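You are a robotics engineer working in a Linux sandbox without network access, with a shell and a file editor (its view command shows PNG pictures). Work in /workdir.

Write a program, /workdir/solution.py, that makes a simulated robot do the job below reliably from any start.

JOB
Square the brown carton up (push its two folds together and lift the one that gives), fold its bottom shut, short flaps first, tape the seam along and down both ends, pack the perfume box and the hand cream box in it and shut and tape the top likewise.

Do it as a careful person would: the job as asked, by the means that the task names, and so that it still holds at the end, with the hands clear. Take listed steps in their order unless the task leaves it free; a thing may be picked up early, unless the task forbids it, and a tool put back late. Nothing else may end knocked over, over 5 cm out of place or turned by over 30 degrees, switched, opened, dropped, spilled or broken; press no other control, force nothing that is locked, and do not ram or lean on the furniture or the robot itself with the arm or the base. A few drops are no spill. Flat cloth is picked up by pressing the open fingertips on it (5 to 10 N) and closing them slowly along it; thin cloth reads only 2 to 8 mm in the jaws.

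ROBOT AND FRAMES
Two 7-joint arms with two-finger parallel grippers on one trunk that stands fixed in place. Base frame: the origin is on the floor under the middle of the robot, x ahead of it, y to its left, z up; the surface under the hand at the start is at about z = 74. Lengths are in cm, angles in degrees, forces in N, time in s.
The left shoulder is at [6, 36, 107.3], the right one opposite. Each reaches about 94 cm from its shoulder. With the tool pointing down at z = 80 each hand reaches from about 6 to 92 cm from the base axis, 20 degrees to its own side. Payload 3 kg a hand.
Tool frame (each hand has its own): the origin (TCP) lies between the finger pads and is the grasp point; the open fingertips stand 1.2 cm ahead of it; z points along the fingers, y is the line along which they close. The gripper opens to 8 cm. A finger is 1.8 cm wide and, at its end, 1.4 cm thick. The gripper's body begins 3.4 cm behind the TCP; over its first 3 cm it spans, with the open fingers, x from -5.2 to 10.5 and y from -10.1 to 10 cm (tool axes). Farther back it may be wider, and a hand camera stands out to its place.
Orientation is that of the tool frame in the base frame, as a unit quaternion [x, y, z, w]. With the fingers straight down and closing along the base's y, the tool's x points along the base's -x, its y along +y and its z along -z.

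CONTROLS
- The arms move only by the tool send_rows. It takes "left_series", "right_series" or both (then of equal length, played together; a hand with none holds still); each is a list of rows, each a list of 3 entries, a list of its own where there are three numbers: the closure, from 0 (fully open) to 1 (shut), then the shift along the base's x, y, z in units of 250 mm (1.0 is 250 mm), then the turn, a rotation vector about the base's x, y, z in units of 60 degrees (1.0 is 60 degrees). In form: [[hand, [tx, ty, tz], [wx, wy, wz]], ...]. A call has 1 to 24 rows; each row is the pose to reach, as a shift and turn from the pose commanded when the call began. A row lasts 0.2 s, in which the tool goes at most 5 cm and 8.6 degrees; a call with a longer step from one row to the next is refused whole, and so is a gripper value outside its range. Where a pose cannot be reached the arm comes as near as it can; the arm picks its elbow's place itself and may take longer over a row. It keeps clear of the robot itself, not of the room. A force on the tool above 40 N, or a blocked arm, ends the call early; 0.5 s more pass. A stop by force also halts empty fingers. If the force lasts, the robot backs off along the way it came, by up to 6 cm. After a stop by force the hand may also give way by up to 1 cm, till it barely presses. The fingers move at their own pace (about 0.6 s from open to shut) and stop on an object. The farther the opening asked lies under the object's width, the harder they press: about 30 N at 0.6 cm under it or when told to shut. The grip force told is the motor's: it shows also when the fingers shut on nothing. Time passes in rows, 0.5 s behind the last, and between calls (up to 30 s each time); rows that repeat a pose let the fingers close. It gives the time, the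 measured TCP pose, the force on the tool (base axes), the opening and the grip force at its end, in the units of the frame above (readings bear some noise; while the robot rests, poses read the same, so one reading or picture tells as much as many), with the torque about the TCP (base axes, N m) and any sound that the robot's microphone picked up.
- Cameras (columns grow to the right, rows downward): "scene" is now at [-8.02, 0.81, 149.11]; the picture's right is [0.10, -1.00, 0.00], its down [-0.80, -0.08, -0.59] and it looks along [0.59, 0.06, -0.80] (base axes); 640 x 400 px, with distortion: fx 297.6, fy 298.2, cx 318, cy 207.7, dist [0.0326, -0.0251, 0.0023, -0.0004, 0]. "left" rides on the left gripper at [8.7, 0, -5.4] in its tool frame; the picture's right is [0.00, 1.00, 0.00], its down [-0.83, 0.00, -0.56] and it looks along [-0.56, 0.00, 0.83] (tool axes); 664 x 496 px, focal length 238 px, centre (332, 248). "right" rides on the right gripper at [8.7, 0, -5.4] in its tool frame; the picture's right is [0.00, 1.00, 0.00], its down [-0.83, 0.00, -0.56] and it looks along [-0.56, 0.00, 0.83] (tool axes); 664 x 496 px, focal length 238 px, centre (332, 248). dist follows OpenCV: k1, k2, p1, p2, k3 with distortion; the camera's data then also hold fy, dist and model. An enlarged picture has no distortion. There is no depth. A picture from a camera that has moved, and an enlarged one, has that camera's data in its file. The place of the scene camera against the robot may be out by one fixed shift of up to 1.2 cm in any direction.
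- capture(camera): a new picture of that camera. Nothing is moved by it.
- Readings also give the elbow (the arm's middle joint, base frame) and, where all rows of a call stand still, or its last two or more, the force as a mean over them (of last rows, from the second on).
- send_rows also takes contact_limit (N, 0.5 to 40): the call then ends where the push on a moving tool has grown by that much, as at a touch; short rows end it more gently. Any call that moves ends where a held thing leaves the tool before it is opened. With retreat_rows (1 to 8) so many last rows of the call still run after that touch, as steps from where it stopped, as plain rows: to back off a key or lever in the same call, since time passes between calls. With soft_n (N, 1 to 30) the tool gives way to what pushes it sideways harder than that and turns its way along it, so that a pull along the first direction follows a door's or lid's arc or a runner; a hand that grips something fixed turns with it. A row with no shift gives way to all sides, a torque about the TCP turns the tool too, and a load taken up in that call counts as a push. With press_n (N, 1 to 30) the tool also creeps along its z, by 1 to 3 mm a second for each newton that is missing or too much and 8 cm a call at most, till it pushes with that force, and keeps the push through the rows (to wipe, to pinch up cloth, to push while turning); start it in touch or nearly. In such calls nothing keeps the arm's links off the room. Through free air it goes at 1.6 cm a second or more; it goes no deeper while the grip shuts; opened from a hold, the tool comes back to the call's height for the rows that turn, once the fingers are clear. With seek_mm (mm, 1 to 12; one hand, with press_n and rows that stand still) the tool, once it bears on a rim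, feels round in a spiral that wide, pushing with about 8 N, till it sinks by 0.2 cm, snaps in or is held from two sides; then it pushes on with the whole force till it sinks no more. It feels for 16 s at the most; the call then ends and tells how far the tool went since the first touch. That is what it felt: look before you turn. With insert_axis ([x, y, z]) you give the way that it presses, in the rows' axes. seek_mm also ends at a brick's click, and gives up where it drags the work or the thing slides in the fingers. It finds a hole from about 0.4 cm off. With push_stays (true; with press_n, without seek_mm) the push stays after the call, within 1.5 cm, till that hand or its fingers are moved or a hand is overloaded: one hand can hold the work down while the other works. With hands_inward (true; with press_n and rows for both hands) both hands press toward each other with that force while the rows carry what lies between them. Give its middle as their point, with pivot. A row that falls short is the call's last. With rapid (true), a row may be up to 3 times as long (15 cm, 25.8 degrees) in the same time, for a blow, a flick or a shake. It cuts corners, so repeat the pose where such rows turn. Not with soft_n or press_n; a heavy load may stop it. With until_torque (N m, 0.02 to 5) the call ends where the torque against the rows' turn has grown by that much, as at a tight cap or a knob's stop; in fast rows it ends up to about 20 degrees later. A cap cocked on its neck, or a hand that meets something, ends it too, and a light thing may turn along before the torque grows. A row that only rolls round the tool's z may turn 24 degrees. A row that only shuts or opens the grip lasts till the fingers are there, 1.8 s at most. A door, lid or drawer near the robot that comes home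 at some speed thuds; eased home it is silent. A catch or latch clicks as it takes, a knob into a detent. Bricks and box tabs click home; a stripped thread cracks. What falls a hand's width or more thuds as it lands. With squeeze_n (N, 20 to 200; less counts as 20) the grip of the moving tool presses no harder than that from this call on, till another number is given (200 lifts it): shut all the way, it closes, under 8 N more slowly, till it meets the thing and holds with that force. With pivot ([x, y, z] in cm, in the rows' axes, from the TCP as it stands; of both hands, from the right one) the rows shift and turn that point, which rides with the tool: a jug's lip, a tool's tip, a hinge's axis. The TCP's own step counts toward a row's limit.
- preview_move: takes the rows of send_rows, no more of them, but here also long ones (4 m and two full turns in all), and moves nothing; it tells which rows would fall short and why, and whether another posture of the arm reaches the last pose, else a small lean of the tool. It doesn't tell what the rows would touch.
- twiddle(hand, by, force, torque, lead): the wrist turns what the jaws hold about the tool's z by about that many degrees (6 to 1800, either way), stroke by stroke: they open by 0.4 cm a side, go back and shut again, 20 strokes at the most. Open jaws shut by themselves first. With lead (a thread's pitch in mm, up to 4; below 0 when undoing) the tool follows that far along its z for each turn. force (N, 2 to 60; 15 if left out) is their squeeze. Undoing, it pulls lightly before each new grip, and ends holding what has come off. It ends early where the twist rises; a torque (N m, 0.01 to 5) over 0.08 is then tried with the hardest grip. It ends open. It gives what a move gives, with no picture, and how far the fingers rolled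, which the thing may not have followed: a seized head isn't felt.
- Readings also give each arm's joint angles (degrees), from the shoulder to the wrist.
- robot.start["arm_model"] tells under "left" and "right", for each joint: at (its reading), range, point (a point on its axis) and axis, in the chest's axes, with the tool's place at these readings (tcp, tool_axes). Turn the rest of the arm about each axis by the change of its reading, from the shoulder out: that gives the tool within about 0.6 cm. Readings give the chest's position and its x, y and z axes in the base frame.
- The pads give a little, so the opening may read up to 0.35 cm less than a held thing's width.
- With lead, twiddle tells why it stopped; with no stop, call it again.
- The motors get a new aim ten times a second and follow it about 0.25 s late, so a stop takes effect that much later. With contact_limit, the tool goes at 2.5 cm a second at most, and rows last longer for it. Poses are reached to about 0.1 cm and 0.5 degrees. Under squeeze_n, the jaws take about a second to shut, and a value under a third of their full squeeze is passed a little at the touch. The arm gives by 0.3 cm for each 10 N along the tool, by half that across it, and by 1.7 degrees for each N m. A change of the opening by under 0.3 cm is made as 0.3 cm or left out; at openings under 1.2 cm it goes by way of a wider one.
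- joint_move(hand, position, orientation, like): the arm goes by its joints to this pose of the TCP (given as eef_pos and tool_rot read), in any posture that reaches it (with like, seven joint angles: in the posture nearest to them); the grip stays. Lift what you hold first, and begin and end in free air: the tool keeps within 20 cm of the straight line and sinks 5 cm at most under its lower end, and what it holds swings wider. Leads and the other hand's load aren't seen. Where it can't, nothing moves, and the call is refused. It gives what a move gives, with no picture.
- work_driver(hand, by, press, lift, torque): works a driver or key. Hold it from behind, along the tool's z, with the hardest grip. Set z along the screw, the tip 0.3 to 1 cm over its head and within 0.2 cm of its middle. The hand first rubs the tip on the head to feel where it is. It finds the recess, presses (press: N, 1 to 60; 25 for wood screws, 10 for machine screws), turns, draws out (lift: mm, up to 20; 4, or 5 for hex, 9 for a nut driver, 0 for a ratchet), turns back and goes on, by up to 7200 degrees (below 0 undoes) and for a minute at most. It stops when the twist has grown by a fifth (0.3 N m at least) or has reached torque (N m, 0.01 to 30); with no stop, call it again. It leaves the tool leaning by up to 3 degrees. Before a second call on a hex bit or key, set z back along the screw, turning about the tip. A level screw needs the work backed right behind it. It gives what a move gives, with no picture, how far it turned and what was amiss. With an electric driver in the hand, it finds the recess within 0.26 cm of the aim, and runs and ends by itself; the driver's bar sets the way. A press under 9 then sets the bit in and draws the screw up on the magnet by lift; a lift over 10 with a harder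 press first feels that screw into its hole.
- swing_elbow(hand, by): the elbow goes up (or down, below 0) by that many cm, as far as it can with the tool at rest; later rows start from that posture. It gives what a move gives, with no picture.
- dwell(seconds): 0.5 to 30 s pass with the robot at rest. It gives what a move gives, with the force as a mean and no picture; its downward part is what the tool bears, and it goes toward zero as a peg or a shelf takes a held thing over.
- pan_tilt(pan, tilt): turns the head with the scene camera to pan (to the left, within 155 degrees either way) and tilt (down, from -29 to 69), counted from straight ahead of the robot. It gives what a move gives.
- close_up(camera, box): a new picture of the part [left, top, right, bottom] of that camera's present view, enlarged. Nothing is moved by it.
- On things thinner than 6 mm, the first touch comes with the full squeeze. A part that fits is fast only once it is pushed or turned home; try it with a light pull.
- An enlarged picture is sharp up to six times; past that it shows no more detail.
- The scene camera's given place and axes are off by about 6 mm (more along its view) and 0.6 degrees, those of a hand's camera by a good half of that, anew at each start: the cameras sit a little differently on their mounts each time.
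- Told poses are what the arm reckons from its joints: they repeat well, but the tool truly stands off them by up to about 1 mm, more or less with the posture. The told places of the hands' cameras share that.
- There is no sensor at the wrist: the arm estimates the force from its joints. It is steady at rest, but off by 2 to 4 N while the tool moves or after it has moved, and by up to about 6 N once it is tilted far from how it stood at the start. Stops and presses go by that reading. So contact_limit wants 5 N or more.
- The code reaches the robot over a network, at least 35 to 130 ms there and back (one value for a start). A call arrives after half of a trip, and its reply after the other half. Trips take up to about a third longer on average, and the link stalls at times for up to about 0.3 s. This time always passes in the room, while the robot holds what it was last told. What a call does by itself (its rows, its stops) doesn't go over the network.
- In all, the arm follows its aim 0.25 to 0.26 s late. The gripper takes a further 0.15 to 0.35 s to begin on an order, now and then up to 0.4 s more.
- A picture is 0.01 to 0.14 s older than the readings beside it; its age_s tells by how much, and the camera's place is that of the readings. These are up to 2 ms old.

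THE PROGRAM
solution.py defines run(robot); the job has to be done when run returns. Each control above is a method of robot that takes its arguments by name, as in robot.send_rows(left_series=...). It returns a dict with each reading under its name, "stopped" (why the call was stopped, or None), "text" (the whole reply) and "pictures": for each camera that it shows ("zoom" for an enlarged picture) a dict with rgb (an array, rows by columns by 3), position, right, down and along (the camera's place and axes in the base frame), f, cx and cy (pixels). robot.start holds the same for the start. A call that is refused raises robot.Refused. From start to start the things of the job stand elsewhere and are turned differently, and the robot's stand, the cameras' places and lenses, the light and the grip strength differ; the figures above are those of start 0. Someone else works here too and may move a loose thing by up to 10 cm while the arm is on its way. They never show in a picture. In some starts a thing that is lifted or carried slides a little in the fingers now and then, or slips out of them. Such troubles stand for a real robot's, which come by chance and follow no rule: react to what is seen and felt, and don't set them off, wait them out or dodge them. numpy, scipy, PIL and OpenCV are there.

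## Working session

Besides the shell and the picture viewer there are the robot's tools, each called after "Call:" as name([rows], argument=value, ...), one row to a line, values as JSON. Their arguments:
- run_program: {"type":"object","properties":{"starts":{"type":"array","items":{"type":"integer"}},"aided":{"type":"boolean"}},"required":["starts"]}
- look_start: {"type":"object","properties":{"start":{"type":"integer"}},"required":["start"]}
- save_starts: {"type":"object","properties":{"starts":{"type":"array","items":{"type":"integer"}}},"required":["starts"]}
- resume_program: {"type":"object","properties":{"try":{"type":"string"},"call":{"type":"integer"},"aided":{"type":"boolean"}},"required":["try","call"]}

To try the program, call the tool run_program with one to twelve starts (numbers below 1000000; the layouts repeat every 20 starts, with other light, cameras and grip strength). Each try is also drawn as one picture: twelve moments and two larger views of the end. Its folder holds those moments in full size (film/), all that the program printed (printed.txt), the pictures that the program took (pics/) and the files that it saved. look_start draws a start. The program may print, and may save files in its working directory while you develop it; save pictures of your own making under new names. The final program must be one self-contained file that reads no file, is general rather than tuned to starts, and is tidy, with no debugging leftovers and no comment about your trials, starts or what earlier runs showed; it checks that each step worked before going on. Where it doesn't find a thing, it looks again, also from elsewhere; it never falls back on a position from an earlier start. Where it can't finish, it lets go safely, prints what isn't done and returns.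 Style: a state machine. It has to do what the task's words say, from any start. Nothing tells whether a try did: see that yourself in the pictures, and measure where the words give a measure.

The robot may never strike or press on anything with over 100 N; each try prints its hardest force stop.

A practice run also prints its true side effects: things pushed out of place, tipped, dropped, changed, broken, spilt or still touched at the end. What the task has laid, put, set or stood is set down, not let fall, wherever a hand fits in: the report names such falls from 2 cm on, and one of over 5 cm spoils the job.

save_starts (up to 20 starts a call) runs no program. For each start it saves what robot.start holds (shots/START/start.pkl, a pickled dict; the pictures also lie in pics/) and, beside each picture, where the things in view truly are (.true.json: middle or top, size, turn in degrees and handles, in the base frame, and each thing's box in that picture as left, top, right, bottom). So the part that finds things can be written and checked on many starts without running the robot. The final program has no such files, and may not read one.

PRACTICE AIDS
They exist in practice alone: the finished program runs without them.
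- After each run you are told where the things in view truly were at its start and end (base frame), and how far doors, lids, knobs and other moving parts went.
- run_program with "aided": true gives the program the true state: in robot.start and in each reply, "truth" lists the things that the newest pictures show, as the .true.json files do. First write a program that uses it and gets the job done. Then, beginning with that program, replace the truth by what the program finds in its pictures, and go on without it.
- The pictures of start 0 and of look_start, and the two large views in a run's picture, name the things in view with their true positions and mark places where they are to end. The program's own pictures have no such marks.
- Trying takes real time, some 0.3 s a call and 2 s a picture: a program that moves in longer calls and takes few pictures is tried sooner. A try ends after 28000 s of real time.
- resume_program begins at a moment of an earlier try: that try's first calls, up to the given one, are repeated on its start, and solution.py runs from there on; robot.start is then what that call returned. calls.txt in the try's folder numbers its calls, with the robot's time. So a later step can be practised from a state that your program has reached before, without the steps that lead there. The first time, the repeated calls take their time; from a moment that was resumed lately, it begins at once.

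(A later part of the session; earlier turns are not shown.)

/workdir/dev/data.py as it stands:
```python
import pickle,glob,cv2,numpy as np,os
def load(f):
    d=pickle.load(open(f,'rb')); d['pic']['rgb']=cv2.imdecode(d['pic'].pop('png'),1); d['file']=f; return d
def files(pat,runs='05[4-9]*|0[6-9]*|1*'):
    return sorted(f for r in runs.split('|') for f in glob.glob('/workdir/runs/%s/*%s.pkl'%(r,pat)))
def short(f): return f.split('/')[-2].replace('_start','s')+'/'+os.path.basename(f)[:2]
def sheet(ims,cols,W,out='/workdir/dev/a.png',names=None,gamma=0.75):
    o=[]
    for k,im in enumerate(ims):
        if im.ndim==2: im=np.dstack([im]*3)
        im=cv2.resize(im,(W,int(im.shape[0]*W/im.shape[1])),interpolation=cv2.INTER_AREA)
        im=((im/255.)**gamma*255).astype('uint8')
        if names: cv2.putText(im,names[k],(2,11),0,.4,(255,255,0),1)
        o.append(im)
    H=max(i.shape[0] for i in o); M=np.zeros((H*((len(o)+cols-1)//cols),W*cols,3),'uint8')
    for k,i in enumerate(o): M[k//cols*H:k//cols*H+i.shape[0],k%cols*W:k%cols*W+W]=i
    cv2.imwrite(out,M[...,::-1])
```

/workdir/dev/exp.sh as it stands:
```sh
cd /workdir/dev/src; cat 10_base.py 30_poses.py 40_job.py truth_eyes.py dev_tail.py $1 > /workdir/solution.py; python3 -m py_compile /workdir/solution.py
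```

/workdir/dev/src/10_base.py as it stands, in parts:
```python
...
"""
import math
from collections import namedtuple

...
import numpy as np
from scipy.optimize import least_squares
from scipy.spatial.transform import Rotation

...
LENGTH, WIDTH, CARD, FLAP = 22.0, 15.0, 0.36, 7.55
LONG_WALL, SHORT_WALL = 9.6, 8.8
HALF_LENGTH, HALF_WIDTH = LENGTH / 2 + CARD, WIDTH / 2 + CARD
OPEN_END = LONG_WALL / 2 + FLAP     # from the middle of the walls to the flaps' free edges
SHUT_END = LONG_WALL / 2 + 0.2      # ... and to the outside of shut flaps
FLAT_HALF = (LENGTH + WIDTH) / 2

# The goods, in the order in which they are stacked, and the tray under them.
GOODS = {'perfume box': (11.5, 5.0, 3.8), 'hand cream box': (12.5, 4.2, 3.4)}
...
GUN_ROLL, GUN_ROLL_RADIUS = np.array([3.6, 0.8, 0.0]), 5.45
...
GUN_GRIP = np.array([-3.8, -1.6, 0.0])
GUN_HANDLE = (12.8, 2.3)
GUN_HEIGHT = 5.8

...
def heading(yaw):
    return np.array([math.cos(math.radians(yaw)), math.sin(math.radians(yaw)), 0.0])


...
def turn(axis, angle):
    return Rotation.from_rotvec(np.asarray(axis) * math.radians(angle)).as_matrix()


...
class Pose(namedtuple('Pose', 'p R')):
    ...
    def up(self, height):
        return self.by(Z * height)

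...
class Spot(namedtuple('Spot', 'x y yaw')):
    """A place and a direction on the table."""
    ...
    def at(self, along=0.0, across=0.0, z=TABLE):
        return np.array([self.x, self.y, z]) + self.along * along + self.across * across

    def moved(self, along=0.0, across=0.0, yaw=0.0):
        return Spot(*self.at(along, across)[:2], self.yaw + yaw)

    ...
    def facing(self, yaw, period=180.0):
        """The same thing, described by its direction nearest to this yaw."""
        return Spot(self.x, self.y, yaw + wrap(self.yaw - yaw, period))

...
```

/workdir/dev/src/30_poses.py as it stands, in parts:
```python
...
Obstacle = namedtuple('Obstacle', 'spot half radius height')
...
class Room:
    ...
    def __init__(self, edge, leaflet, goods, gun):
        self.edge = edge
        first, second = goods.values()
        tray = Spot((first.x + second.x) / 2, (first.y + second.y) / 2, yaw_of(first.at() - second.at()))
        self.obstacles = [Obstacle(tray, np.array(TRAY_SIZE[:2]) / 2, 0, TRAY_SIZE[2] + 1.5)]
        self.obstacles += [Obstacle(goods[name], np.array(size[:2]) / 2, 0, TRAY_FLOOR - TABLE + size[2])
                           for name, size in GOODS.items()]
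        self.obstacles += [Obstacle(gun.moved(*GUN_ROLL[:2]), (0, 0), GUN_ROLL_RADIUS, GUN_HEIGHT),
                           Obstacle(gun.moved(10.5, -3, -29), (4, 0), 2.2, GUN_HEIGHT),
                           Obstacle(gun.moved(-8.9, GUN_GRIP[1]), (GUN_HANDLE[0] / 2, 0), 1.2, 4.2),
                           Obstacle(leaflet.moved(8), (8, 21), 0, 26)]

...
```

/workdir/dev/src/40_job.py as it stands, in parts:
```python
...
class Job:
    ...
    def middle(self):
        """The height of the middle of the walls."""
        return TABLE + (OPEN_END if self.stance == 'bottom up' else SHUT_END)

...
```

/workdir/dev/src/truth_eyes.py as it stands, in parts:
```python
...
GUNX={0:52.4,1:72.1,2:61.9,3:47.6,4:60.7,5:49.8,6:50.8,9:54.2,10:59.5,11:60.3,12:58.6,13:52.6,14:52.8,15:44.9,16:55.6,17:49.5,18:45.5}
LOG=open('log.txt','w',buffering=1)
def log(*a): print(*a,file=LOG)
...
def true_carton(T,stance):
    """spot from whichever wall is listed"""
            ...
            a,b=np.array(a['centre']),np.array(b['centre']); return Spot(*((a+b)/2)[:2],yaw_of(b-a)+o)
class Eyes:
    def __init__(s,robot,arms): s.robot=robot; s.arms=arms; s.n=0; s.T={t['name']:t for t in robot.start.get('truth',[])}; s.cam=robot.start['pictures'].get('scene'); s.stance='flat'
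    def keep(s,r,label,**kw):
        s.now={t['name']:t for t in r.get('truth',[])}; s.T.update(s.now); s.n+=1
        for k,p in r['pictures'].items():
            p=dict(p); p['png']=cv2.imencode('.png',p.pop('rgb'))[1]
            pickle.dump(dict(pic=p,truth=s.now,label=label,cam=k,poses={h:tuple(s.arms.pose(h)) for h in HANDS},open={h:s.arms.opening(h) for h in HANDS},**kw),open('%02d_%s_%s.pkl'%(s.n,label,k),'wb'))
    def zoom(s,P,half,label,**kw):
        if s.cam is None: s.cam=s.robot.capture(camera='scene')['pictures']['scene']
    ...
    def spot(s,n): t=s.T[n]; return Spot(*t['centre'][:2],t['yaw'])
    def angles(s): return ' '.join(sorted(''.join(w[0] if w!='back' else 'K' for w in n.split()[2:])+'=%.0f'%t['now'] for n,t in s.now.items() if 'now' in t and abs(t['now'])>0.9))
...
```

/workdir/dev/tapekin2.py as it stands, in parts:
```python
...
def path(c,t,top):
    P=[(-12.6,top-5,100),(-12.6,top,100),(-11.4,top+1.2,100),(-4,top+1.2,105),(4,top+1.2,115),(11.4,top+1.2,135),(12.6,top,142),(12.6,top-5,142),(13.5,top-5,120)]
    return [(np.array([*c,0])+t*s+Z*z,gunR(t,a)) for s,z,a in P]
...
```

View /workdir/dev/a.png

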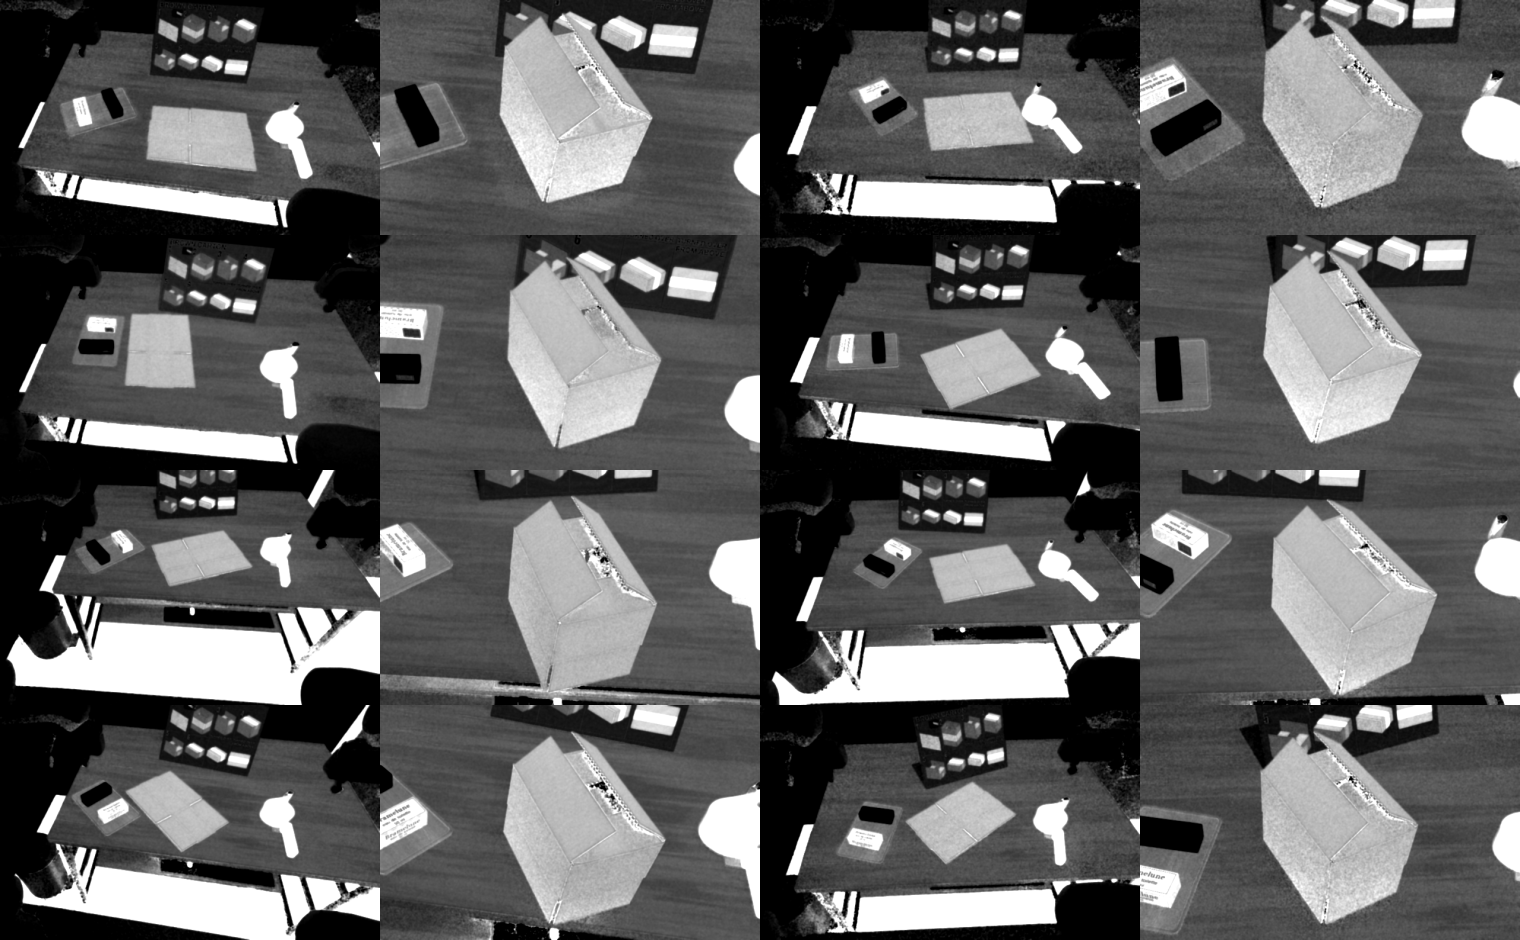

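```bash
cd /workdir; cat > /tmp/a.py <<'E'
import sys; sys.path.insert(0,'dev')
from data import *
r='060_start0'
fs=files('flat_left',r)[:1]+files('flat_left',r)[-1:]+files('flat_right',r)[-1:]+files('_gun_right',r)[:1]+files('heldgun_right',r)[:4]+files('box_left',r)[:1]+files('held_left',r)[:2]+files('packed_left',r)[1:]
D=[load(f) for f in fs]
sheet([d['pic']['rgb'] for d in D],4,380,names=[d['label']+' '+d.get('tag','') for d in D])
E
python3 /tmp/a.py
```

```text
(no output)
```

View /workdir/dev/a.png

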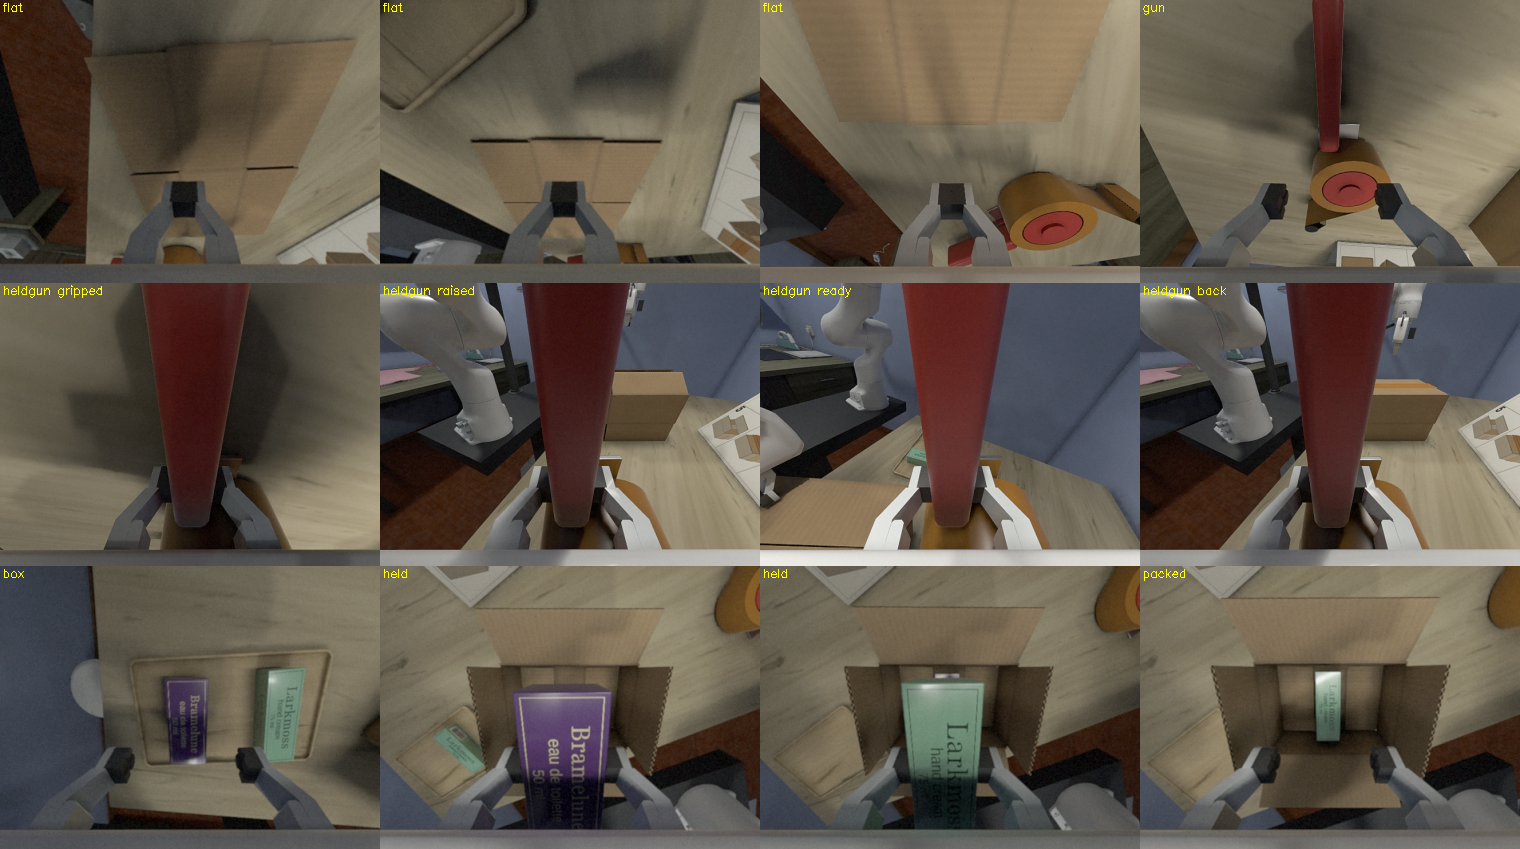

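```bash
cd /workdir; cat > /tmp/a.py <<'E'
import sys; sys.path.insert(0,'dev')
from data import *
def proj(p,P):
    d=np.atleast_2d(P)-p['position']; z=d@p['along']; return np.c_[p['cx']+p['f']*(d@p['right'])/z,p['cy']+p['f']*(d@p['down'])/z]
def hd(y): return np.array([np.cos(np.radians(y)),np.sin(np.radians(y)),0])
def col(d,P):
    im=cv2.GaussianBlur(d['pic']['rgb'].astype('float32'),(0,0),1.0)+2; q=proj(d['pic'],P).round().astype(int); h,w=im.shape[:2]
    q=q[(q[:,0]>=0)&(q[:,0]<w)&(q[:,1]>=0)&(q[:,1]<h)]; L=np.log(im[q[:,1],q[:,0]]); return np.median(np.c_[L[:,0]-L[:,1],L[:,1]-L[:,2],L[:,1]],0)
g=np.array([[a,b,0] for a in(-1,-.5,0,.5,1) for b in(-1,-.5,0,.5,1)])
F=lambda v:'%5.2f %5.2f %5.2f'%tuple(v)
sizes={}
for f in files('','060*'):
    for n,t in load(f)['truth'].items(): sizes.setdefault(n,t.get('size'))
print(sizes)
print('gun views: table | handle | hub | roll top')
for f in files('_gun_right','060*|059*|058*')[::3]:
    d=load(f); t=d['truth'].get('red tape gun')
    if not t: continue
    c=np.array(t['centre']); x,y=hd(t['yaw']),hd(t['yaw']+90); Z=np.array([0,0,1.])
    T=col(d,c-8*x-10*y-2.9*Z+g*2); print(short(f),F(T),'|',F(col(d,c-8*x-1.6*y+1.2*Z+g*.4)-T),'|',F(col(d,c+3.6*x+.8*y+2.5*Z+g*1.5)-T),'|',F(col(d,c+3.6*x+.8*y+2.4*Z+np.array([hd(a)*4.7 for a in range(0,360,20)]))-T))
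print('box views: tray | box')
for f in files('box_left','060*|059*|058*'):
    d=load(f); t=d['truth'].get(d['name']); w=d['truth'].get('wooden tray')
    if not (t and w): continue
    c=np.array(t['centre']); Z=np.array([0,0,1.]); T=col(d,np.array(w['centre'])+g*.5+hd(t['yaw'])*7); print(short(f),d['name'][:4],F(T),'|',F(col(d,c+1.8*Z+g*1.5)-T))
E
python3 /tmp/a.py
```

```text
{'perfume box': [11.5, 5.0, 3.8], 'brown carton inside': [20.8, 13.8], 'hand cream box': [12.5, 4.2, 3.4], 'brown carton back bottom flap': None, 'red tape gun': [30.7, 12.5, 5.8], 'wooden tray': [27.0, 17.0, 1.2], 'brown carton back wall': None, 'brown carton front bottom flap': None, 'brown carton back top flap': None, 'brown carton': [22.0, 9.6, 0.4], 'brown carton left wall': None, 'brown carton left bottom flap': None, 'brown carton left top flap': None, 'brown carton front top flap': None, 'carton leaflet': [42.0, 19.3, 26.5], 'brown carton right bottom flap': None, 'brown carton right wall': None, 'brown carton right top flap': None}
gun views: table | handle | hub | roll top
058s14/13  0.06  0.15  3.82 |  1.22 -0.15 -1.17 |  1.04 -0.14 -0.35 |  0.35  0.53  0.34
058s14/39  0.06  0.15  3.87 |  1.19 -0.15 -1.11 |  1.04 -0.13 -0.36 |  0.35  0.53  0.33
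059s15/26  0.02  0.18  3.95 |  0.84 -0.12 -0.08 |  1.02 -0.13 -0.27 |  0.35  0.59  0.38
059s4/21  0.09  0.18  3.83 |  0.76 -0.12  0.11 |  1.03 -0.10 -0.08 |  0.36  0.64  0.55
060s0/18  0.08  0.25  4.02 |  1.27 -0.19 -1.62 |  1.03 -0.15 -0.52 |  0.35  0.56  0.19
060s1/13  0.14  0.24  4.03 |  0.85 -0.12 -0.52 |  1.04 -0.14 -0.56 |  0.33  0.60  0.10
060s2/34  0.16  0.18  3.55 |  1.31 -0.21 -1.29 |  1.03 -0.14 -0.04 |  0.34  0.57  0.63
060s4/42  0.09  0.18  3.83 |  0.74 -0.12  0.14 |  1.04 -0.10 -0.06 |  0.36  0.63  0.56
060s6/13  0.12  0.24  3.51 |  0.83 -0.09 -0.53 |  1.05 -0.08 -0.08 |  0.35  0.66  0.57
060s6/39  0.12  0.23  3.67 |  0.80 -0.09 -0.43 |  1.04 -0.08 -0.08 |  0.34  0.63  0.58
box views: tray | box
058s14/24 perf  0.07  0.17  4.49 |  0.05 -0.41 -0.38
058s14/28 hand  0.06  0.15  4.36 | -0.41 -0.07  0.27
059s15/32 perf  0.09  0.20  4.18 |  0.00 -0.36 -0.19
059s15/36 hand  0.09  0.20  4.45 | -0.29 -0.15  0.12
059s4/32 perf  0.12  0.24  4.67 |  0.07 -0.52 -0.44
060s0/24 perf  0.12  0.27  4.59 |  0.17 -0.82 -1.73
060s0/28 hand  0.10  0.26  4.42 | -0.52 -0.22 -0.88
060s2/24 perf  0.13  0.22  3.97 |  0.05 -0.44 -0.16
060s2/28 hand  0.13  0.24  3.99 | -0.41 -0.12  0.43
060s4/32 perf  0.13  0.25  4.63 |  0.07 -0.50 -0.46
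060s4/36 hand  0.11  0.24  4.76 | -0.40 -0.09 -0.19
060s6/24 perf  0.13  0.24  4.43 |  0.05 -0.44 -0.20
060s6/28 hand  0.12  0.24  4.36 | -0.33 -0.10  0.15
```

```bash
cd /workdir; cat > dev/src/20_vision.py <<'E'


# ---------------------------------------------------------------- what things look like
# A model is a list of convex solids, each given by points in the frame of the thing's spot.

def block(xs, ys, zs):
    return np.array([[x, y, z] for x in xs for y in ys for z in zs], float)


def flat_model():
    return [block(np.linspace(-FLAT_HALF, FLAT_HALF, 21), (-OPEN_END + 0.15, OPEN_END - 0.15), (0.2, 1.05))]


def tube_model(angle=90.0):
    """The carton lying on a long wall, its short walls standing at this angle."""
    wall = block((-HALF_LENGTH, HALF_LENGTH), (-OPEN_END, OPEN_END), [0])
    rise = heading(angle) * (WIDTH + CARD)
    return [np.vstack([wall, wall + [rise[0], 0, rise[1] + CARD]])]


def flap_points(outward, angle, radii, sideways, middle):
    """Points on the outer face of an upper flap; outward is its wall's direction from the middle."""
    half, wall = (HALF_WIDTH, LONG_WALL) if outward % 180 else (HALF_LENGTH, SHORT_WALL)
    points = block([CARD / 2], sideways, radii) @ turn(Y, -angle).T + [half - CARD / 2, 0, middle + wall / 2]
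    return points @ turn(Z, outward).T


def carton_model(stance, short, long):
    """The carton with the flaps of its upper end leaning inward by these angles."""
    if stance == 'flat':
        return flat_model()
    if stance == 'lying':
        return tube_model()
    if stance == 'on end':
        return [block((-SHUT_END, OPEN_END - 0.2), (-HALF_WIDTH, HALF_WIDTH), (0, 2 * HALF_LENGTH))]
    middle = MIDDLE_HEIGHT[stance]
    solids = [block((-HALF_LENGTH, HALF_LENGTH), (-HALF_WIDTH, HALF_WIDTH), (0, middle + SHORT_WALL / 2 + 0.2))]
    for outward, angle, half in ((0, short, WIDTH / 2), (180, short, WIDTH / 2),
                                 (90, long, LENGTH / 2), (270, long, LENGTH / 2)):
        solids.append(flap_points(outward, angle, (-0.3, FLAP), (-half, half), middle))
    return solids


def handle_points():
    return block(np.linspace(*GUN_HANDLE_X, 9), GUN_GRIP[1] + np.array([-1.12, 1.12]), (-1.15, 1.15))


def gun_model(side=1):
    """The tape gun on the table; side -1 is with its other face up."""
    roll = [GUN_ROLL + heading(a) * GUN_ROLL_RADIUS + Z * z for a in range(0, 360, 15) for z in (-2.4, 2.4)]
    return [np.array(points) * [1, side, 1] + Z * GUN_HEIGHT / 2 for points in (roll, handle_points())]


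def box_model(size, floor):
    length, width, height = size
    return [block(np.linspace(-length / 2, length / 2, 7), (-width / 2, width / 2), (floor, floor + height))]


def placed(model, spot):
    R = turn(Z, spot.yaw)
    return [points @ R.T + spot.at() for points in model]


# Ranges of log(R / G) and log(G / B), counted from those of the bare table.
COLOURS = {'table': [(-0.035, 0.03, -0.1, 0.1)],
           'wood': [(-0.04, 0.07, -0.15, 0.15)],
           'card': [(0.075, 0.27, -0.12, 0.3)],
           'tape': [(0.15, 0.6, 0.33, 2.0)],
           'handle': [(0.5, 3.0, -0.7, 0.3)],
           'paper': [(-0.2, -0.045, -0.35, -0.03)],
           'perfume box': [(-0.04, 0.45, -1.6, -0.25)],
           'hand cream box': [(-1.0, -0.19, -0.3, 0.05)]}
COLOURS['carton'] = COLOURS['card'] + COLOURS['tape']
COLOURS['gun'] = COLOURS['handle'] + COLOURS['tape']


# ---------------------------------------------------------------- pictures

class View:
    """One picture without distortion, with its camera and its colours."""

    def __init__(self, picture, tint=(0.0, 0.0), shift=0.0):
        self.position = picture['position'] + shift
        self.axes = np.column_stack([picture[axis] for axis in ('right', 'down', 'along')])
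        self.focal, self.centre = picture['f'], np.array([picture['cx'], picture['cy']])
        logs = np.log(cv2.GaussianBlur(picture['rgb'].astype(np.float32), (0, 0), 1.2) + 2)
        self.light, self.chroma, self.tint = logs[..., 1], logs[..., :2] - logs[..., 1:], tint

    def mask(self, colour):
        red, yellow = np.moveaxis(self.chroma - self.tint, -1, 0)
        return np.any([(a < red) & (red < b) & (c < yellow) & (yellow < d) for a, b, c, d in COLOURS[colour]], 0)

    def pixels(self, points):
        """Where the points appear, and which of them lie before the camera."""
        local = (points - self.position) @ self.axes
        return self.centre + self.focal * local[..., :2] / np.maximum(local[..., 2:], 0.5), local[..., 2] > 0.5

    def sample(self, image, points):
        """The image's values at the points; nan where they are out of view."""
        pixels, before = self.pixels(points)
        column, row = np.moveaxis(np.rint(pixels).astype(int), -1, 0)
        seen = before & (column >= 0) & (column < image.shape[1]) & (row >= 0) & (row < image.shape[0])
        values = image[row * seen, column * seen].astype(float)
        values[~seen] = np.nan
        return values

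    def share(self, colour, points):
        return np.mean(self.sample(self.mask(colour), points) == 1)

    def silhouette(self, solids):
        canvas = np.zeros(self.light.shape, np.uint8)
        for points in solids:
            pixels, before = self.pixels(points)
            if before.sum() > 2:
                cv2.fillConvexPoly(canvas, cv2.convexHull(np.int32(pixels[before] * 16)), 1, shift=4)
        return canvas


def climb(merit, start, steps, levels=6):
    """The values near start with the highest merit, found by steps that halve."""
    best, top = np.array(start, float), merit(start)
    for level in range(levels):
        moves, gained = np.diag(steps) / 2 ** level, True
        while gained:
            gained = False
            for move in np.vstack([moves, -moves]):
                value = merit(best + move)
                if value > top:
                    best, top, gained = best + move, value, True
    return best


class Match:
    """How well the silhouettes of models cover one colour in some views."""

    def __init__(self, views, colour):
        self.views, self.masks = views, [view.mask(colour) for view in views]
        self.bare = [view.mask('wood') for view in views]
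        self.scores = [np.where(mask, 1, np.where(bare, -1, -0.3)).astype(np.float32)
                       for mask, bare in zip(self.masks, self.bare)]

    def merit(self, solids):
        return sum(cv2.sumElems(cv2.copyTo(score, view.silhouette(solids)))[0]
                   for view, score in zip(self.views, self.scores))

    def faults(self, solids):
        """The shares of the silhouettes that lack the colour, that show wood, and of their rims that have it."""
        counts = np.zeros(5)
        for view, mask, bare in zip(self.views, self.masks, self.bare):
            inside = view.silhouette(solids)
            width = 2 * int(0.04 * math.sqrt(inside.sum())) + 3
            rim = cv2.dilate(inside, np.ones((width, width), np.uint8)) > inside
            counts += [inside.sum(), (inside > mask).sum(), (inside & bare).sum(), rim.sum(), (rim & mask).sum()]
        area, lacking, wood, rim, spilt = counts + 1
        return lacking / area, wood / area, spilt / rim

    def fit(self, model, guesses, levels=6):
        """The spot near one of the guesses at which the model matches best."""
        def merit(values):
            return self.merit(placed(model, Spot(*values)))
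        rough = [climb(merit, guess, (2, 2, 8), 2) for guess in guesses]
        return Spot(*climb(merit, max(rough, key=merit), (1, 1, 4), levels))
E
python3 - <<'E'
import re
B='/workdir/dev/src/10_base.py'
s=open(B).read()
s=s.replace("FLAT_HALF = (LENGTH + WIDTH) / 2\n","FLAT_HALF = (LENGTH + WIDTH) / 2\nMIDDLE_HEIGHT = {'bottom up': OPEN_END, 'upright': SHUT_END}\n")
s=s.replace("GUN_HANDLE = (12.8, 2.3)\n","GUN_HANDLE_X = (-15.3, -2.5)\n").replace("from scipy.optimize import least_squares\n","")
open(B,'w').write(s)
P='/workdir/dev/src/30_poses.py'
s=open(P).read()
s=s.replace("Obstacle(gun.moved(-8.9, GUN_GRIP[1]), (GUN_HANDLE[0] / 2, 0), 1.2, 4.2)","Obstacle(gun.moved(-8.9, GUN_GRIP[1]), (6.4, 0), 1.2, 4.2)")
open(P,'w').write(s)
E
cat > dev/v.py <<'E'
import sys,time; sys.path.insert(0,'/workdir/dev')
from data import *
for f in ('10_base','20_vision','30_poses'): exec(open('/workdir/dev/src/%s.py'%f).read())
exec(open('/workdir/dev/src/truth_eyes.py').read().split('class Eyes')[0].replace("LOG=open('log.txt','w',buffering=1)",""))
def mode_tint(v,pts):
    c=v.sample(v.chroma,pts).reshape(-1,2); c=c[~np.isnan(c[:,0])]
    H,a,b=np.histogram2d(*c.T,bins=200,range=[[-.5,.5],[-.25,.75]]); H=cv2.GaussianBlur(H,(0,0),3); i,j=np.unravel_index(H.argmax(),H.shape); return np.array([a[i],b[j]])+.0025
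GRID=np.stack(np.meshgrid(np.arange(20,115,.5),np.arange(-85,50,.5),[74.],indexing='ij'),-1)[:,:,0]
def draw(v,solids,rgb):
    im=rgb.copy(); c,_=cv2.findContours(v.silhouette(solids),cv2.RETR_LIST,cv2.CHAIN_APPROX_NONE); cv2.drawContours(im,c,-1,(0,255,0),1); return im
def rundirs(runs): return sorted(d for r in runs.split('|') for d in glob.glob('/workdir/runs/'+r))
def scene_tint(d): return mode_tint(View(load(glob.glob(d+'/*surveyz_zoom.pkl')[0])['pic']),GRID)
E
cat > /tmp/a.py <<'E'
exec(open('/workdir/dev/v.py').read())
ims=[];names=[]
for rd in rundirs('060*|059_start15|058_start14|054_start3'):
    tint=scene_tint(rd); shift=np.zeros(3); print(rd[-12:],tint.round(3)); out=[]
    for f in sorted(glob.glob(rd+'/*carton_zoom.pkl')):
        d=load(f); fl=d['flaps']; fl={'taped':(92,90),(90,0):(92,0),(90,49):(92,50),(0,-47):(0,-50),(90,-47):(92,-50)}.get(fl,fl)
        g=Spot(*d['guess']); t=true_carton(d['truth'],d['stance']); t=t and t.facing(g.yaw)
        if d['stance']=='on end' and t: t=t
        v=View(d['pic'],tint,shift); m=Match([v],'carton'); mod=carton_model(d['stance'],*fl); t0=time.time()
        s=m.fit(mod,[g]); dt=time.time()-t0; fa=m.faults(placed(mod,s))
        if d['stance']=='bottom up' and fl==(0,0): shift=(t or g).at()-s.at()
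        e=np.array(s)-np.array(t or g)
        out.append('%s%d,%d%s[%.2f %.2f %.1f|%.2f %.2f %.2f]'%(d['stance'][:2],*fl,'' if t else '?',*e,*fa))
        if rd.endswith('060_start4'): ims.append(draw(v,placed(mod,s),d['pic']['rgb']))
    print('  ',' '.join(out).replace('0.','.'),round(dt,2))
sheet(ims[:12],4,380)
E
python3 /tmp/a.py
```

```text
s/054_start3 [0.112 0.262]
   ly0,0[1.83 1.42 .1|.06 .04 .02] bo0,0[1.88 .86 1.4|.02 .01 .13] bo92,0[-.09 .07 .3|.02 .01 .10] bo92,50[-.07 .16 -.4|.02 .01 .07] bo92,90[-.04 .22 -.2|.02 .01 .07] on0,0[-.02 .13 .3|.06 .01 .17] up0,0[.03 .26 -.5|.02 .02 .09] up0,-50[-.18 .12 1.1|.05 .02 .07] up0,-50[-.18 .12 1.1|.10 .02 .07] up0,-50[-.18 .12 1.1|.14 .03 .07] up92,-50[-.28 .17 1.0|.17 .04 .05] up92,50[-.25 .15 -.9|.07 .03 .01] up92,90[-.10 .18 -.7|.03 .02 .03] 0.02
/058_start14 [0.048 0.143]
   ly0,0[1.79 -.45 .0|.05 .02 .13] bo0,0[1.80 -.23 -.6|.01 .01 .17] bo92,0[.16 -.11 -.1|.01 .00 .17] bo92,50[.05 .05 -.1|.01 .01 .04] bo92,90[-.08 .05 -.1|.01 .01 .04] on0,0[.05 -.05 -.2|.04 .02 .07] up0,0[.14 .09 -.9|.01 .01 .03] up0,-50[.04 .04 .1|.01 .01 .07] up0,-50[.14 -.06 -.1|.07 .01 .08] up0,-50[.08 -.06 .1|.10 .02 .07] up92,-50[.09 -.04 .2|.11 .02 .07] up92,50[-.05 .05 -1.2|.05 .01 .02] up92,90[.02 .08 -1.8|.01 .01 .06] 0.02
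/059_start15 [-0.013  0.168]
   ly0,0[.60 -.06 -.9|.05 .04 .01] bo0,0[.46 -.33 -.0|.02 .02 .10] bo92,0[-.02 -.03 .2|.02 .02 .10] bo92,50[.14 .18 -.3|.03 .03 .08] bo92,90[.15 .24 -.8|.03 .02 .05] on0,0[.13 .04 -.6|.04 .03 .09] up0,0[.00 .20 -2.3|.04 .03 .06] up0,-50[.01 -.06 .6|.02 .02 .02] up0,-50[.01 -.11 .7|.08 .02 .02] up0,-50[.01 -.11 .7|.11 .03 .02] up92,-50[.00 -.10 .5|.13 .04 .02] up92,50[-.15 .20 -1.2|.08 .04 .01] up92,90[.05 .23 -.9|.04 .03 .02] 0.02
s/060_start0 [0.107 0.232]
   ly0,0[1.11 -.07 .4|.02 .01 .02] bo0,0[.94 -.44 -.5|.02 .01 .15] bo92,0[.03 .01 -.2|.01 .01 .15] bo92,50[-.09 .03 -1.9|.03 .02 .05] bo92,90[-.03 .20 -1.2|.02 .01 .03] on0,0[-.08 .04 -1.1|.05 .02 .03] up0,0[-.05 .21 -.2|.02 .01 .02] up0,-50[-.03 .01 .4|.02 .01 .05] up0,-50[-.03 .01 .4|.07 .01 .05] up0,-50[-.03 .01 .4|.11 .02 .05] up92,-50?[-.28 -.06 -.4|.12 .03 .05] up92,50[-.12 .11 -.1|.06 .02 .01] up92,90[-.14 .17 -.1|.02 .01 .03] 0.02
s/060_start1 [0.107 0.232]
   ly0,0[1.06 .78 -.2|.17 .10 .02] bo0,0[.67 .43 .8|.04 .02 .01] bo92,0[.17 .08 .4|.02 .02 .01] bo92,50[.30 .10 -2.4|.04 .04 .06] 0.02
s/060_start2 [0.132 0.258]
   ly0,0[-.76 -1.30 -.4|.05 .04 .05] bo0,0[-.81 -1.52 -.6|.02 .01 .09] bo92,0[.06 -.10 -.0|.02 .01 .08] bo92,50[-.01 -.05 -.6|.03 .02 .01] bo92,90[-.10 -.04 -.7|.02 .02 .02] on0,0[-.22 -.06 -1.6|.04 .02 .03] up0,0[.08 -.03 -.8|.02 .02 .02] up0,-50[.02 -.12 -.4|.02 .02 .02] up0,-50[.02 -.12 -.4|.08 .02 .03] up0,-50[.05 -.12 -.6|.11 .02 .02] up92,-50[.02 -.23 -.8|.12 .03 .02] up92,50[-.14 -.17 -.2|.06 .02 .01] 0.02
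s/060_start4 [0.132 0.228]
   ly0,0[-.92 .37 -.9|.08 .04 .08] bo0,0[-.94 -.12 .4|.03 .02 .02] bo92,0[-.03 .07 .7|.03 .02 .01] bo92,50[.09 .08 -.9|.05 .04 .01] bo92,90[.00 .19 -1.2|.03 .03 .02] on0,0[.05 -.03 -1.2|.09 .04 .01] up0,0[.09 .14 .3|.03 .02 .01] up0,-50?[-.09 -.12 -.5|.02 .02 .01] up0,-50?[-.12 -.16 -.8|.08 .02 .00] up0,-50?[-.16 -.16 -.8|.11 .03 .00] up92,-50?[-.06 -.12 -.5|.13 .04 .00] up92,50[.02 .22 -.4|.07 .04 .01] up92,90[.07 .15 1.2|.04 .03 .01] 0.02
s/060_start5 [0.107 0.213]
   ly0,0[-.36 .89 1.9|.04 .03 .01] bo0,0[-.71 .14 .1|.02 .02 .09] bo92,0[.08 .05 .5|.02 .02 .09] bo92,50[.11 .19 .3|.04 .03 .04] 0.02
s/060_start6 [0.122 0.278]
   ly0,0[.29 -.01 1.0|.05 .03 .01] bo0,0[.78 -.42 4.2|.03 .02 .21] bo92,0[-.66 -.08 .1|.02 .02 .12] bo92,50[-.57 -.10 -.9|.04 .03 .03] bo92,90[-.48 .00 -2.1|.03 .02 .03] on0,0[-.54 -.17 -.7|.06 .04 .02] up0,0[-.62 -.08 .3|.02 .02 .01] up0,-50?[-.50 -.12 .2|.01 .01 .04] up0,-50?[-.50 -.12 .2|.07 .01 .04] up0,-50?[-.56 -.12 .0|.10 .02 .03] up92,-50?[-.50 -.09 .8|.12 .04 .03] up92,50[-.65 -.09 .4|.06 .03 .00] up92,90[-.52 -.10 .5|.03 .02 .01] 0.02
```

View /workdir/dev/a.png

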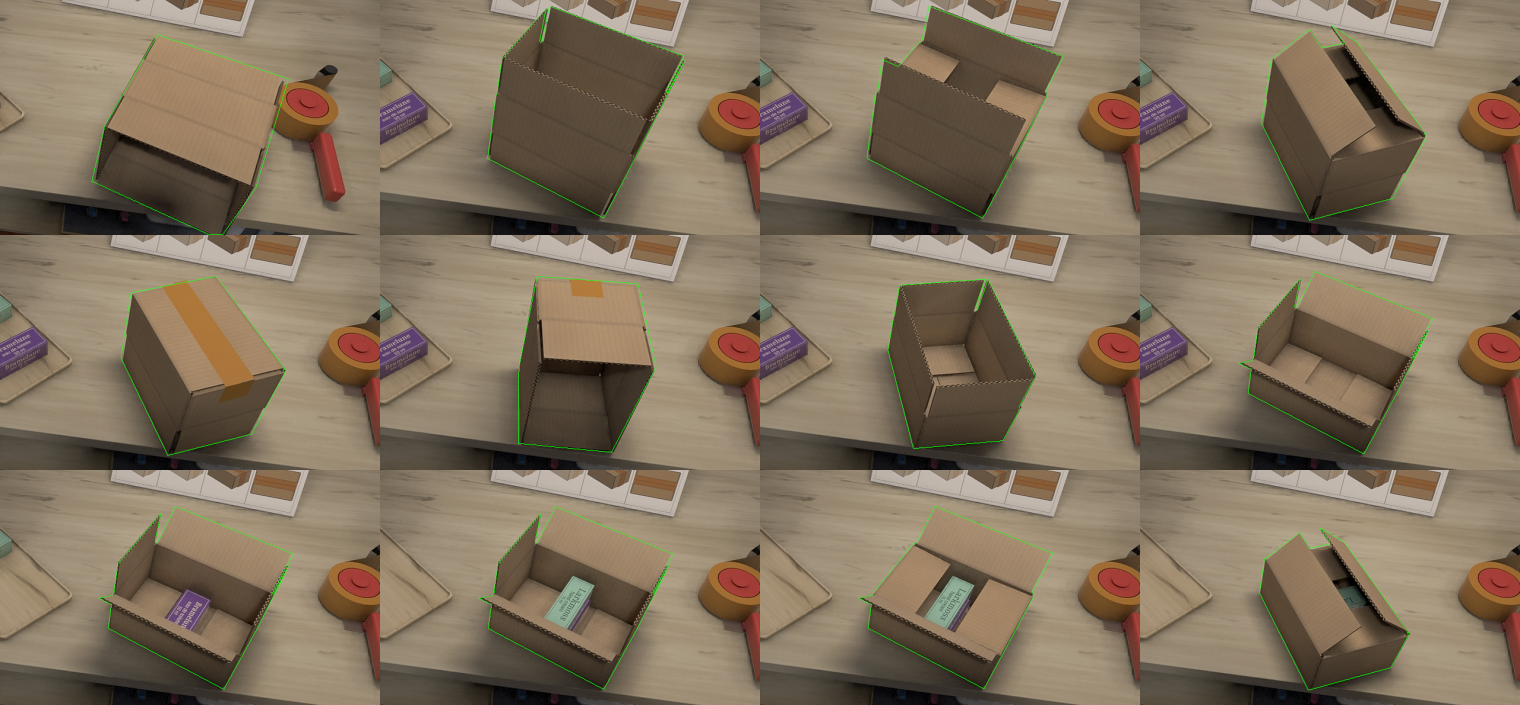

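```bash
cd /workdir; python3 - <<'E'
V='/workdir/dev/src/20_vision.py'
s=open(V).read()
s=s.replace('''        self.scores = [np.where(mask, 1, np.where(bare, -1, -0.3)).astype(np.float32)
                       for mask, bare in zip(self.masks, self.bare)]''','''        self.scores = [cv2.GaussianBlur(np.where(mask, 1, np.where(bare, -1, -0.5)).astype(np.float32), (0, 0), blur)
                       for mask, bare in zip(self.masks, self.bare)]''').replace("def __init__(self, views, colour):","def __init__(self, views, colour, blur=3.0):")
s=s.replace('''    for level in range(levels):
        moves, gained = np.diag(steps) / 2 ** level, True
        while gained:
            gained = False
            for move in np.vstack([moves, -moves]):
''','''    ways = np.array(list(itertools.product((0, 1, -1), repeat=len(steps))))[1:]
    for level in range(levels):
        gained = True
        while gained:
            gained = False
            for move in ways * steps / 2 ** level:
''')
open(V,'w').write(s)
B='/workdir/dev/src/10_base.py'
s=open(B).read(); s=s.replace("import math\n","import itertools\nimport math\n"); open(B,'w').write(s)
E
cat > /tmp/a.py <<'E'
exec(open('/workdir/dev/v.py').read())
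import collections
for blur in (1,3,5):
  E=collections.defaultdict(list); ims=[]
  for rd in rundirs('060*|059_start15|058_start14|054_start3'):
    tint=scene_tint(rd); shift=np.zeros(3); rows=[]
    for f in sorted(glob.glob(rd+'/*carton_zoom.pkl')):
        d=load(f); fl=d['flaps']; fl={'taped':(92,90),(90,0):(92,0),(90,49):(92,50),(0,-47):(0,-50),(90,-47):(92,-50)}.get(fl,fl)
        g=Spot(*d['guess']); t=true_carton(d['truth'],d['stance']); t=t and t.facing(g.yaw)
        v=View(d['pic'],tint,shift); m=Match([v],'carton',blur); mod=carton_model(d['stance'],*fl); t0=time.time()
        s=m.fit(mod,[g]); dt=time.time()-t0
        if t: rows.append((d['stance'][:2]+'%d,%d'%fl,np.array(s)-np.array(t)))
        if d['stance']=='bottom up' and fl==(0,0): ims.append(draw(v,placed(mod,s),np.dstack([(m.scores[0]*100+120).astype('uint8')]*3)))
    ref=np.mean([e for k,e in rows if k in('bo0,0','bo92,0')],0); ref[2]=0
    for k,e in rows: E[k].append(e-ref)
  print('blur',blur,round(dt,2))
  for k,e in E.items(): print('  %-9s mean %s sd %s max %s'%(k,np.mean(e,0).round(2),np.std(e,0).round(2),np.abs(e).max(0).round(2)))
  if blur==3: sheet(ims[:8],4,380,gamma=1)
E
python3 /tmp/a.py
```

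```text
blur 1 0.1
  ly0,0     mean [ 0.13  0.4  -0.19] sd [0.18 0.25 0.75] max [0.4  0.74 1.38]
  bo0,0     mean [-0.03  0.01  0.09] sd [0.04 0.03 0.6 ] max [0.09 0.05 1.11]
  bo92,0    mean [ 0.03 -0.01  0.32] sd [0.04 0.03 0.44] max [0.09 0.05 0.83]
  bo92,50   mean [ 0.03  0.07 -1.12] sd [0.07 0.07 0.86] max [0.14 0.18 3.16]
  bo92,90   mean [ 0.06  0.17 -1.05] sd [0.1  0.06 0.56] max [0.2  0.25 1.73]
  on0,0     mean [ 0.    0.02 -0.79] sd [0.1  0.05 0.64] max [0.19 0.12 1.47]
  up0,0     mean [ 0.01  0.14 -0.36] sd [0.04 0.08 0.64] max [0.09 0.27 1.4 ]
  up0,-50   mean [-0.03  0.01  0.38] sd [0.11 0.05 0.5 ] max [0.22 0.11 1.1 ]
  up92,-50  mean [-0.05 -0.03  0.37] sd [0.12 0.07 0.78] max [0.26 0.13 1.35]
  up92,50   mean [-0.06  0.09 -0.4 ] sd [0.09 0.09 0.77] max [0.18 0.21 1.36]
  up92,90   mean [-0.02  0.15 -0.59] sd [0.08 0.04 0.99] max [0.12 0.19 1.9 ]
blur 3 0.1
  ly0,0     mean [ 0.06  0.39 -0.31] sd [0.22 0.27 0.89] max [0.45 0.74 1.75]
  bo0,0     mean [-0.01  0.01  0.09] sd [0.04 0.03 0.55] max [0.09 0.05 0.86]
  bo92,0    mean [ 0.01 -0.01  0.22] sd [0.04 0.03 0.55] max [0.09 0.05 0.83]
  bo92,50   mean [-0.01  0.11 -1.25] sd [0.11 0.09 0.81] max [0.22 0.25 3.16]
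  bo92,90   mean [-0.01  0.18 -1.05] sd [0.08 0.08 0.73] max [0.12 0.28 2.02]
  on0,0     mean [-0.09  0.07 -0.91] sd [0.13 0.06 0.67] max [0.29 0.14 1.86]
  up0,0     mean [-0.08  0.16 -0.34] sd [0.11 0.09 0.75] max [0.21 0.3  1.4 ]
  up0,-50   mean [-0.13  0.04  0.3 ] sd [0.16 0.06 0.7 ] max [0.45 0.16 1.22]
  up92,-50  mean [-0.15  0.06  0.4 ] sd [0.21 0.13 0.89] max [0.52 0.24 1.6 ]
  up92,50   mean [-0.16  0.11 -0.47] sd [0.1  0.11 0.65] max [0.3  0.27 1.36]
  up92,90   mean [-0.11  0.19 -0.39] sd [0.12 0.05 0.81] max [0.31 0.24 1.81]
blur 5 0.08
  ly0,0     mean [-0.    0.4  -0.35] sd [0.26 0.29 1.03] max [0.51 0.78 2.5 ]
  bo0,0     mean [-0.03  0.03  0.12] sd [0.04 0.02 0.7 ] max [0.12 0.06 1.11]
  bo92,0    mean [ 0.03 -0.03  0.47] sd [0.04 0.02 0.6 ] max [0.12 0.06 1.26]
  bo92,50   mean [-0.11  0.14 -1.44] sd [0.14 0.09 0.82] max [0.31 0.24 3.16]
  bo92,90   mean [-0.12  0.22 -1.16] sd [0.11 0.09 0.59] max [0.25 0.29 2.02]
  on0,0     mean [-0.18  0.1  -0.93] sd [0.22 0.06 0.79] max [0.48 0.2  1.86]
  up0,0     mean [-0.19  0.19 -0.52] sd [0.12 0.09 0.65] max [0.41 0.32 1.4 ]
  up0,-50   mean [-0.24  0.07  0.35] sd [0.19 0.07 0.71] max [0.55 0.21 1.22]
  up92,-50  mean [-0.22  0.07  0.62] sd [0.24 0.13 1.11] max [0.62 0.26 2.1 ]
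  up92,50   mean [-0.27  0.14 -0.43] sd [0.12 0.09 0.53] max [0.45 0.23 1.23]
  up92,90   mean [-0.24  0.22 -0.45] sd [0.15 0.04 0.81] max [0.43 0.26 1.81]
```

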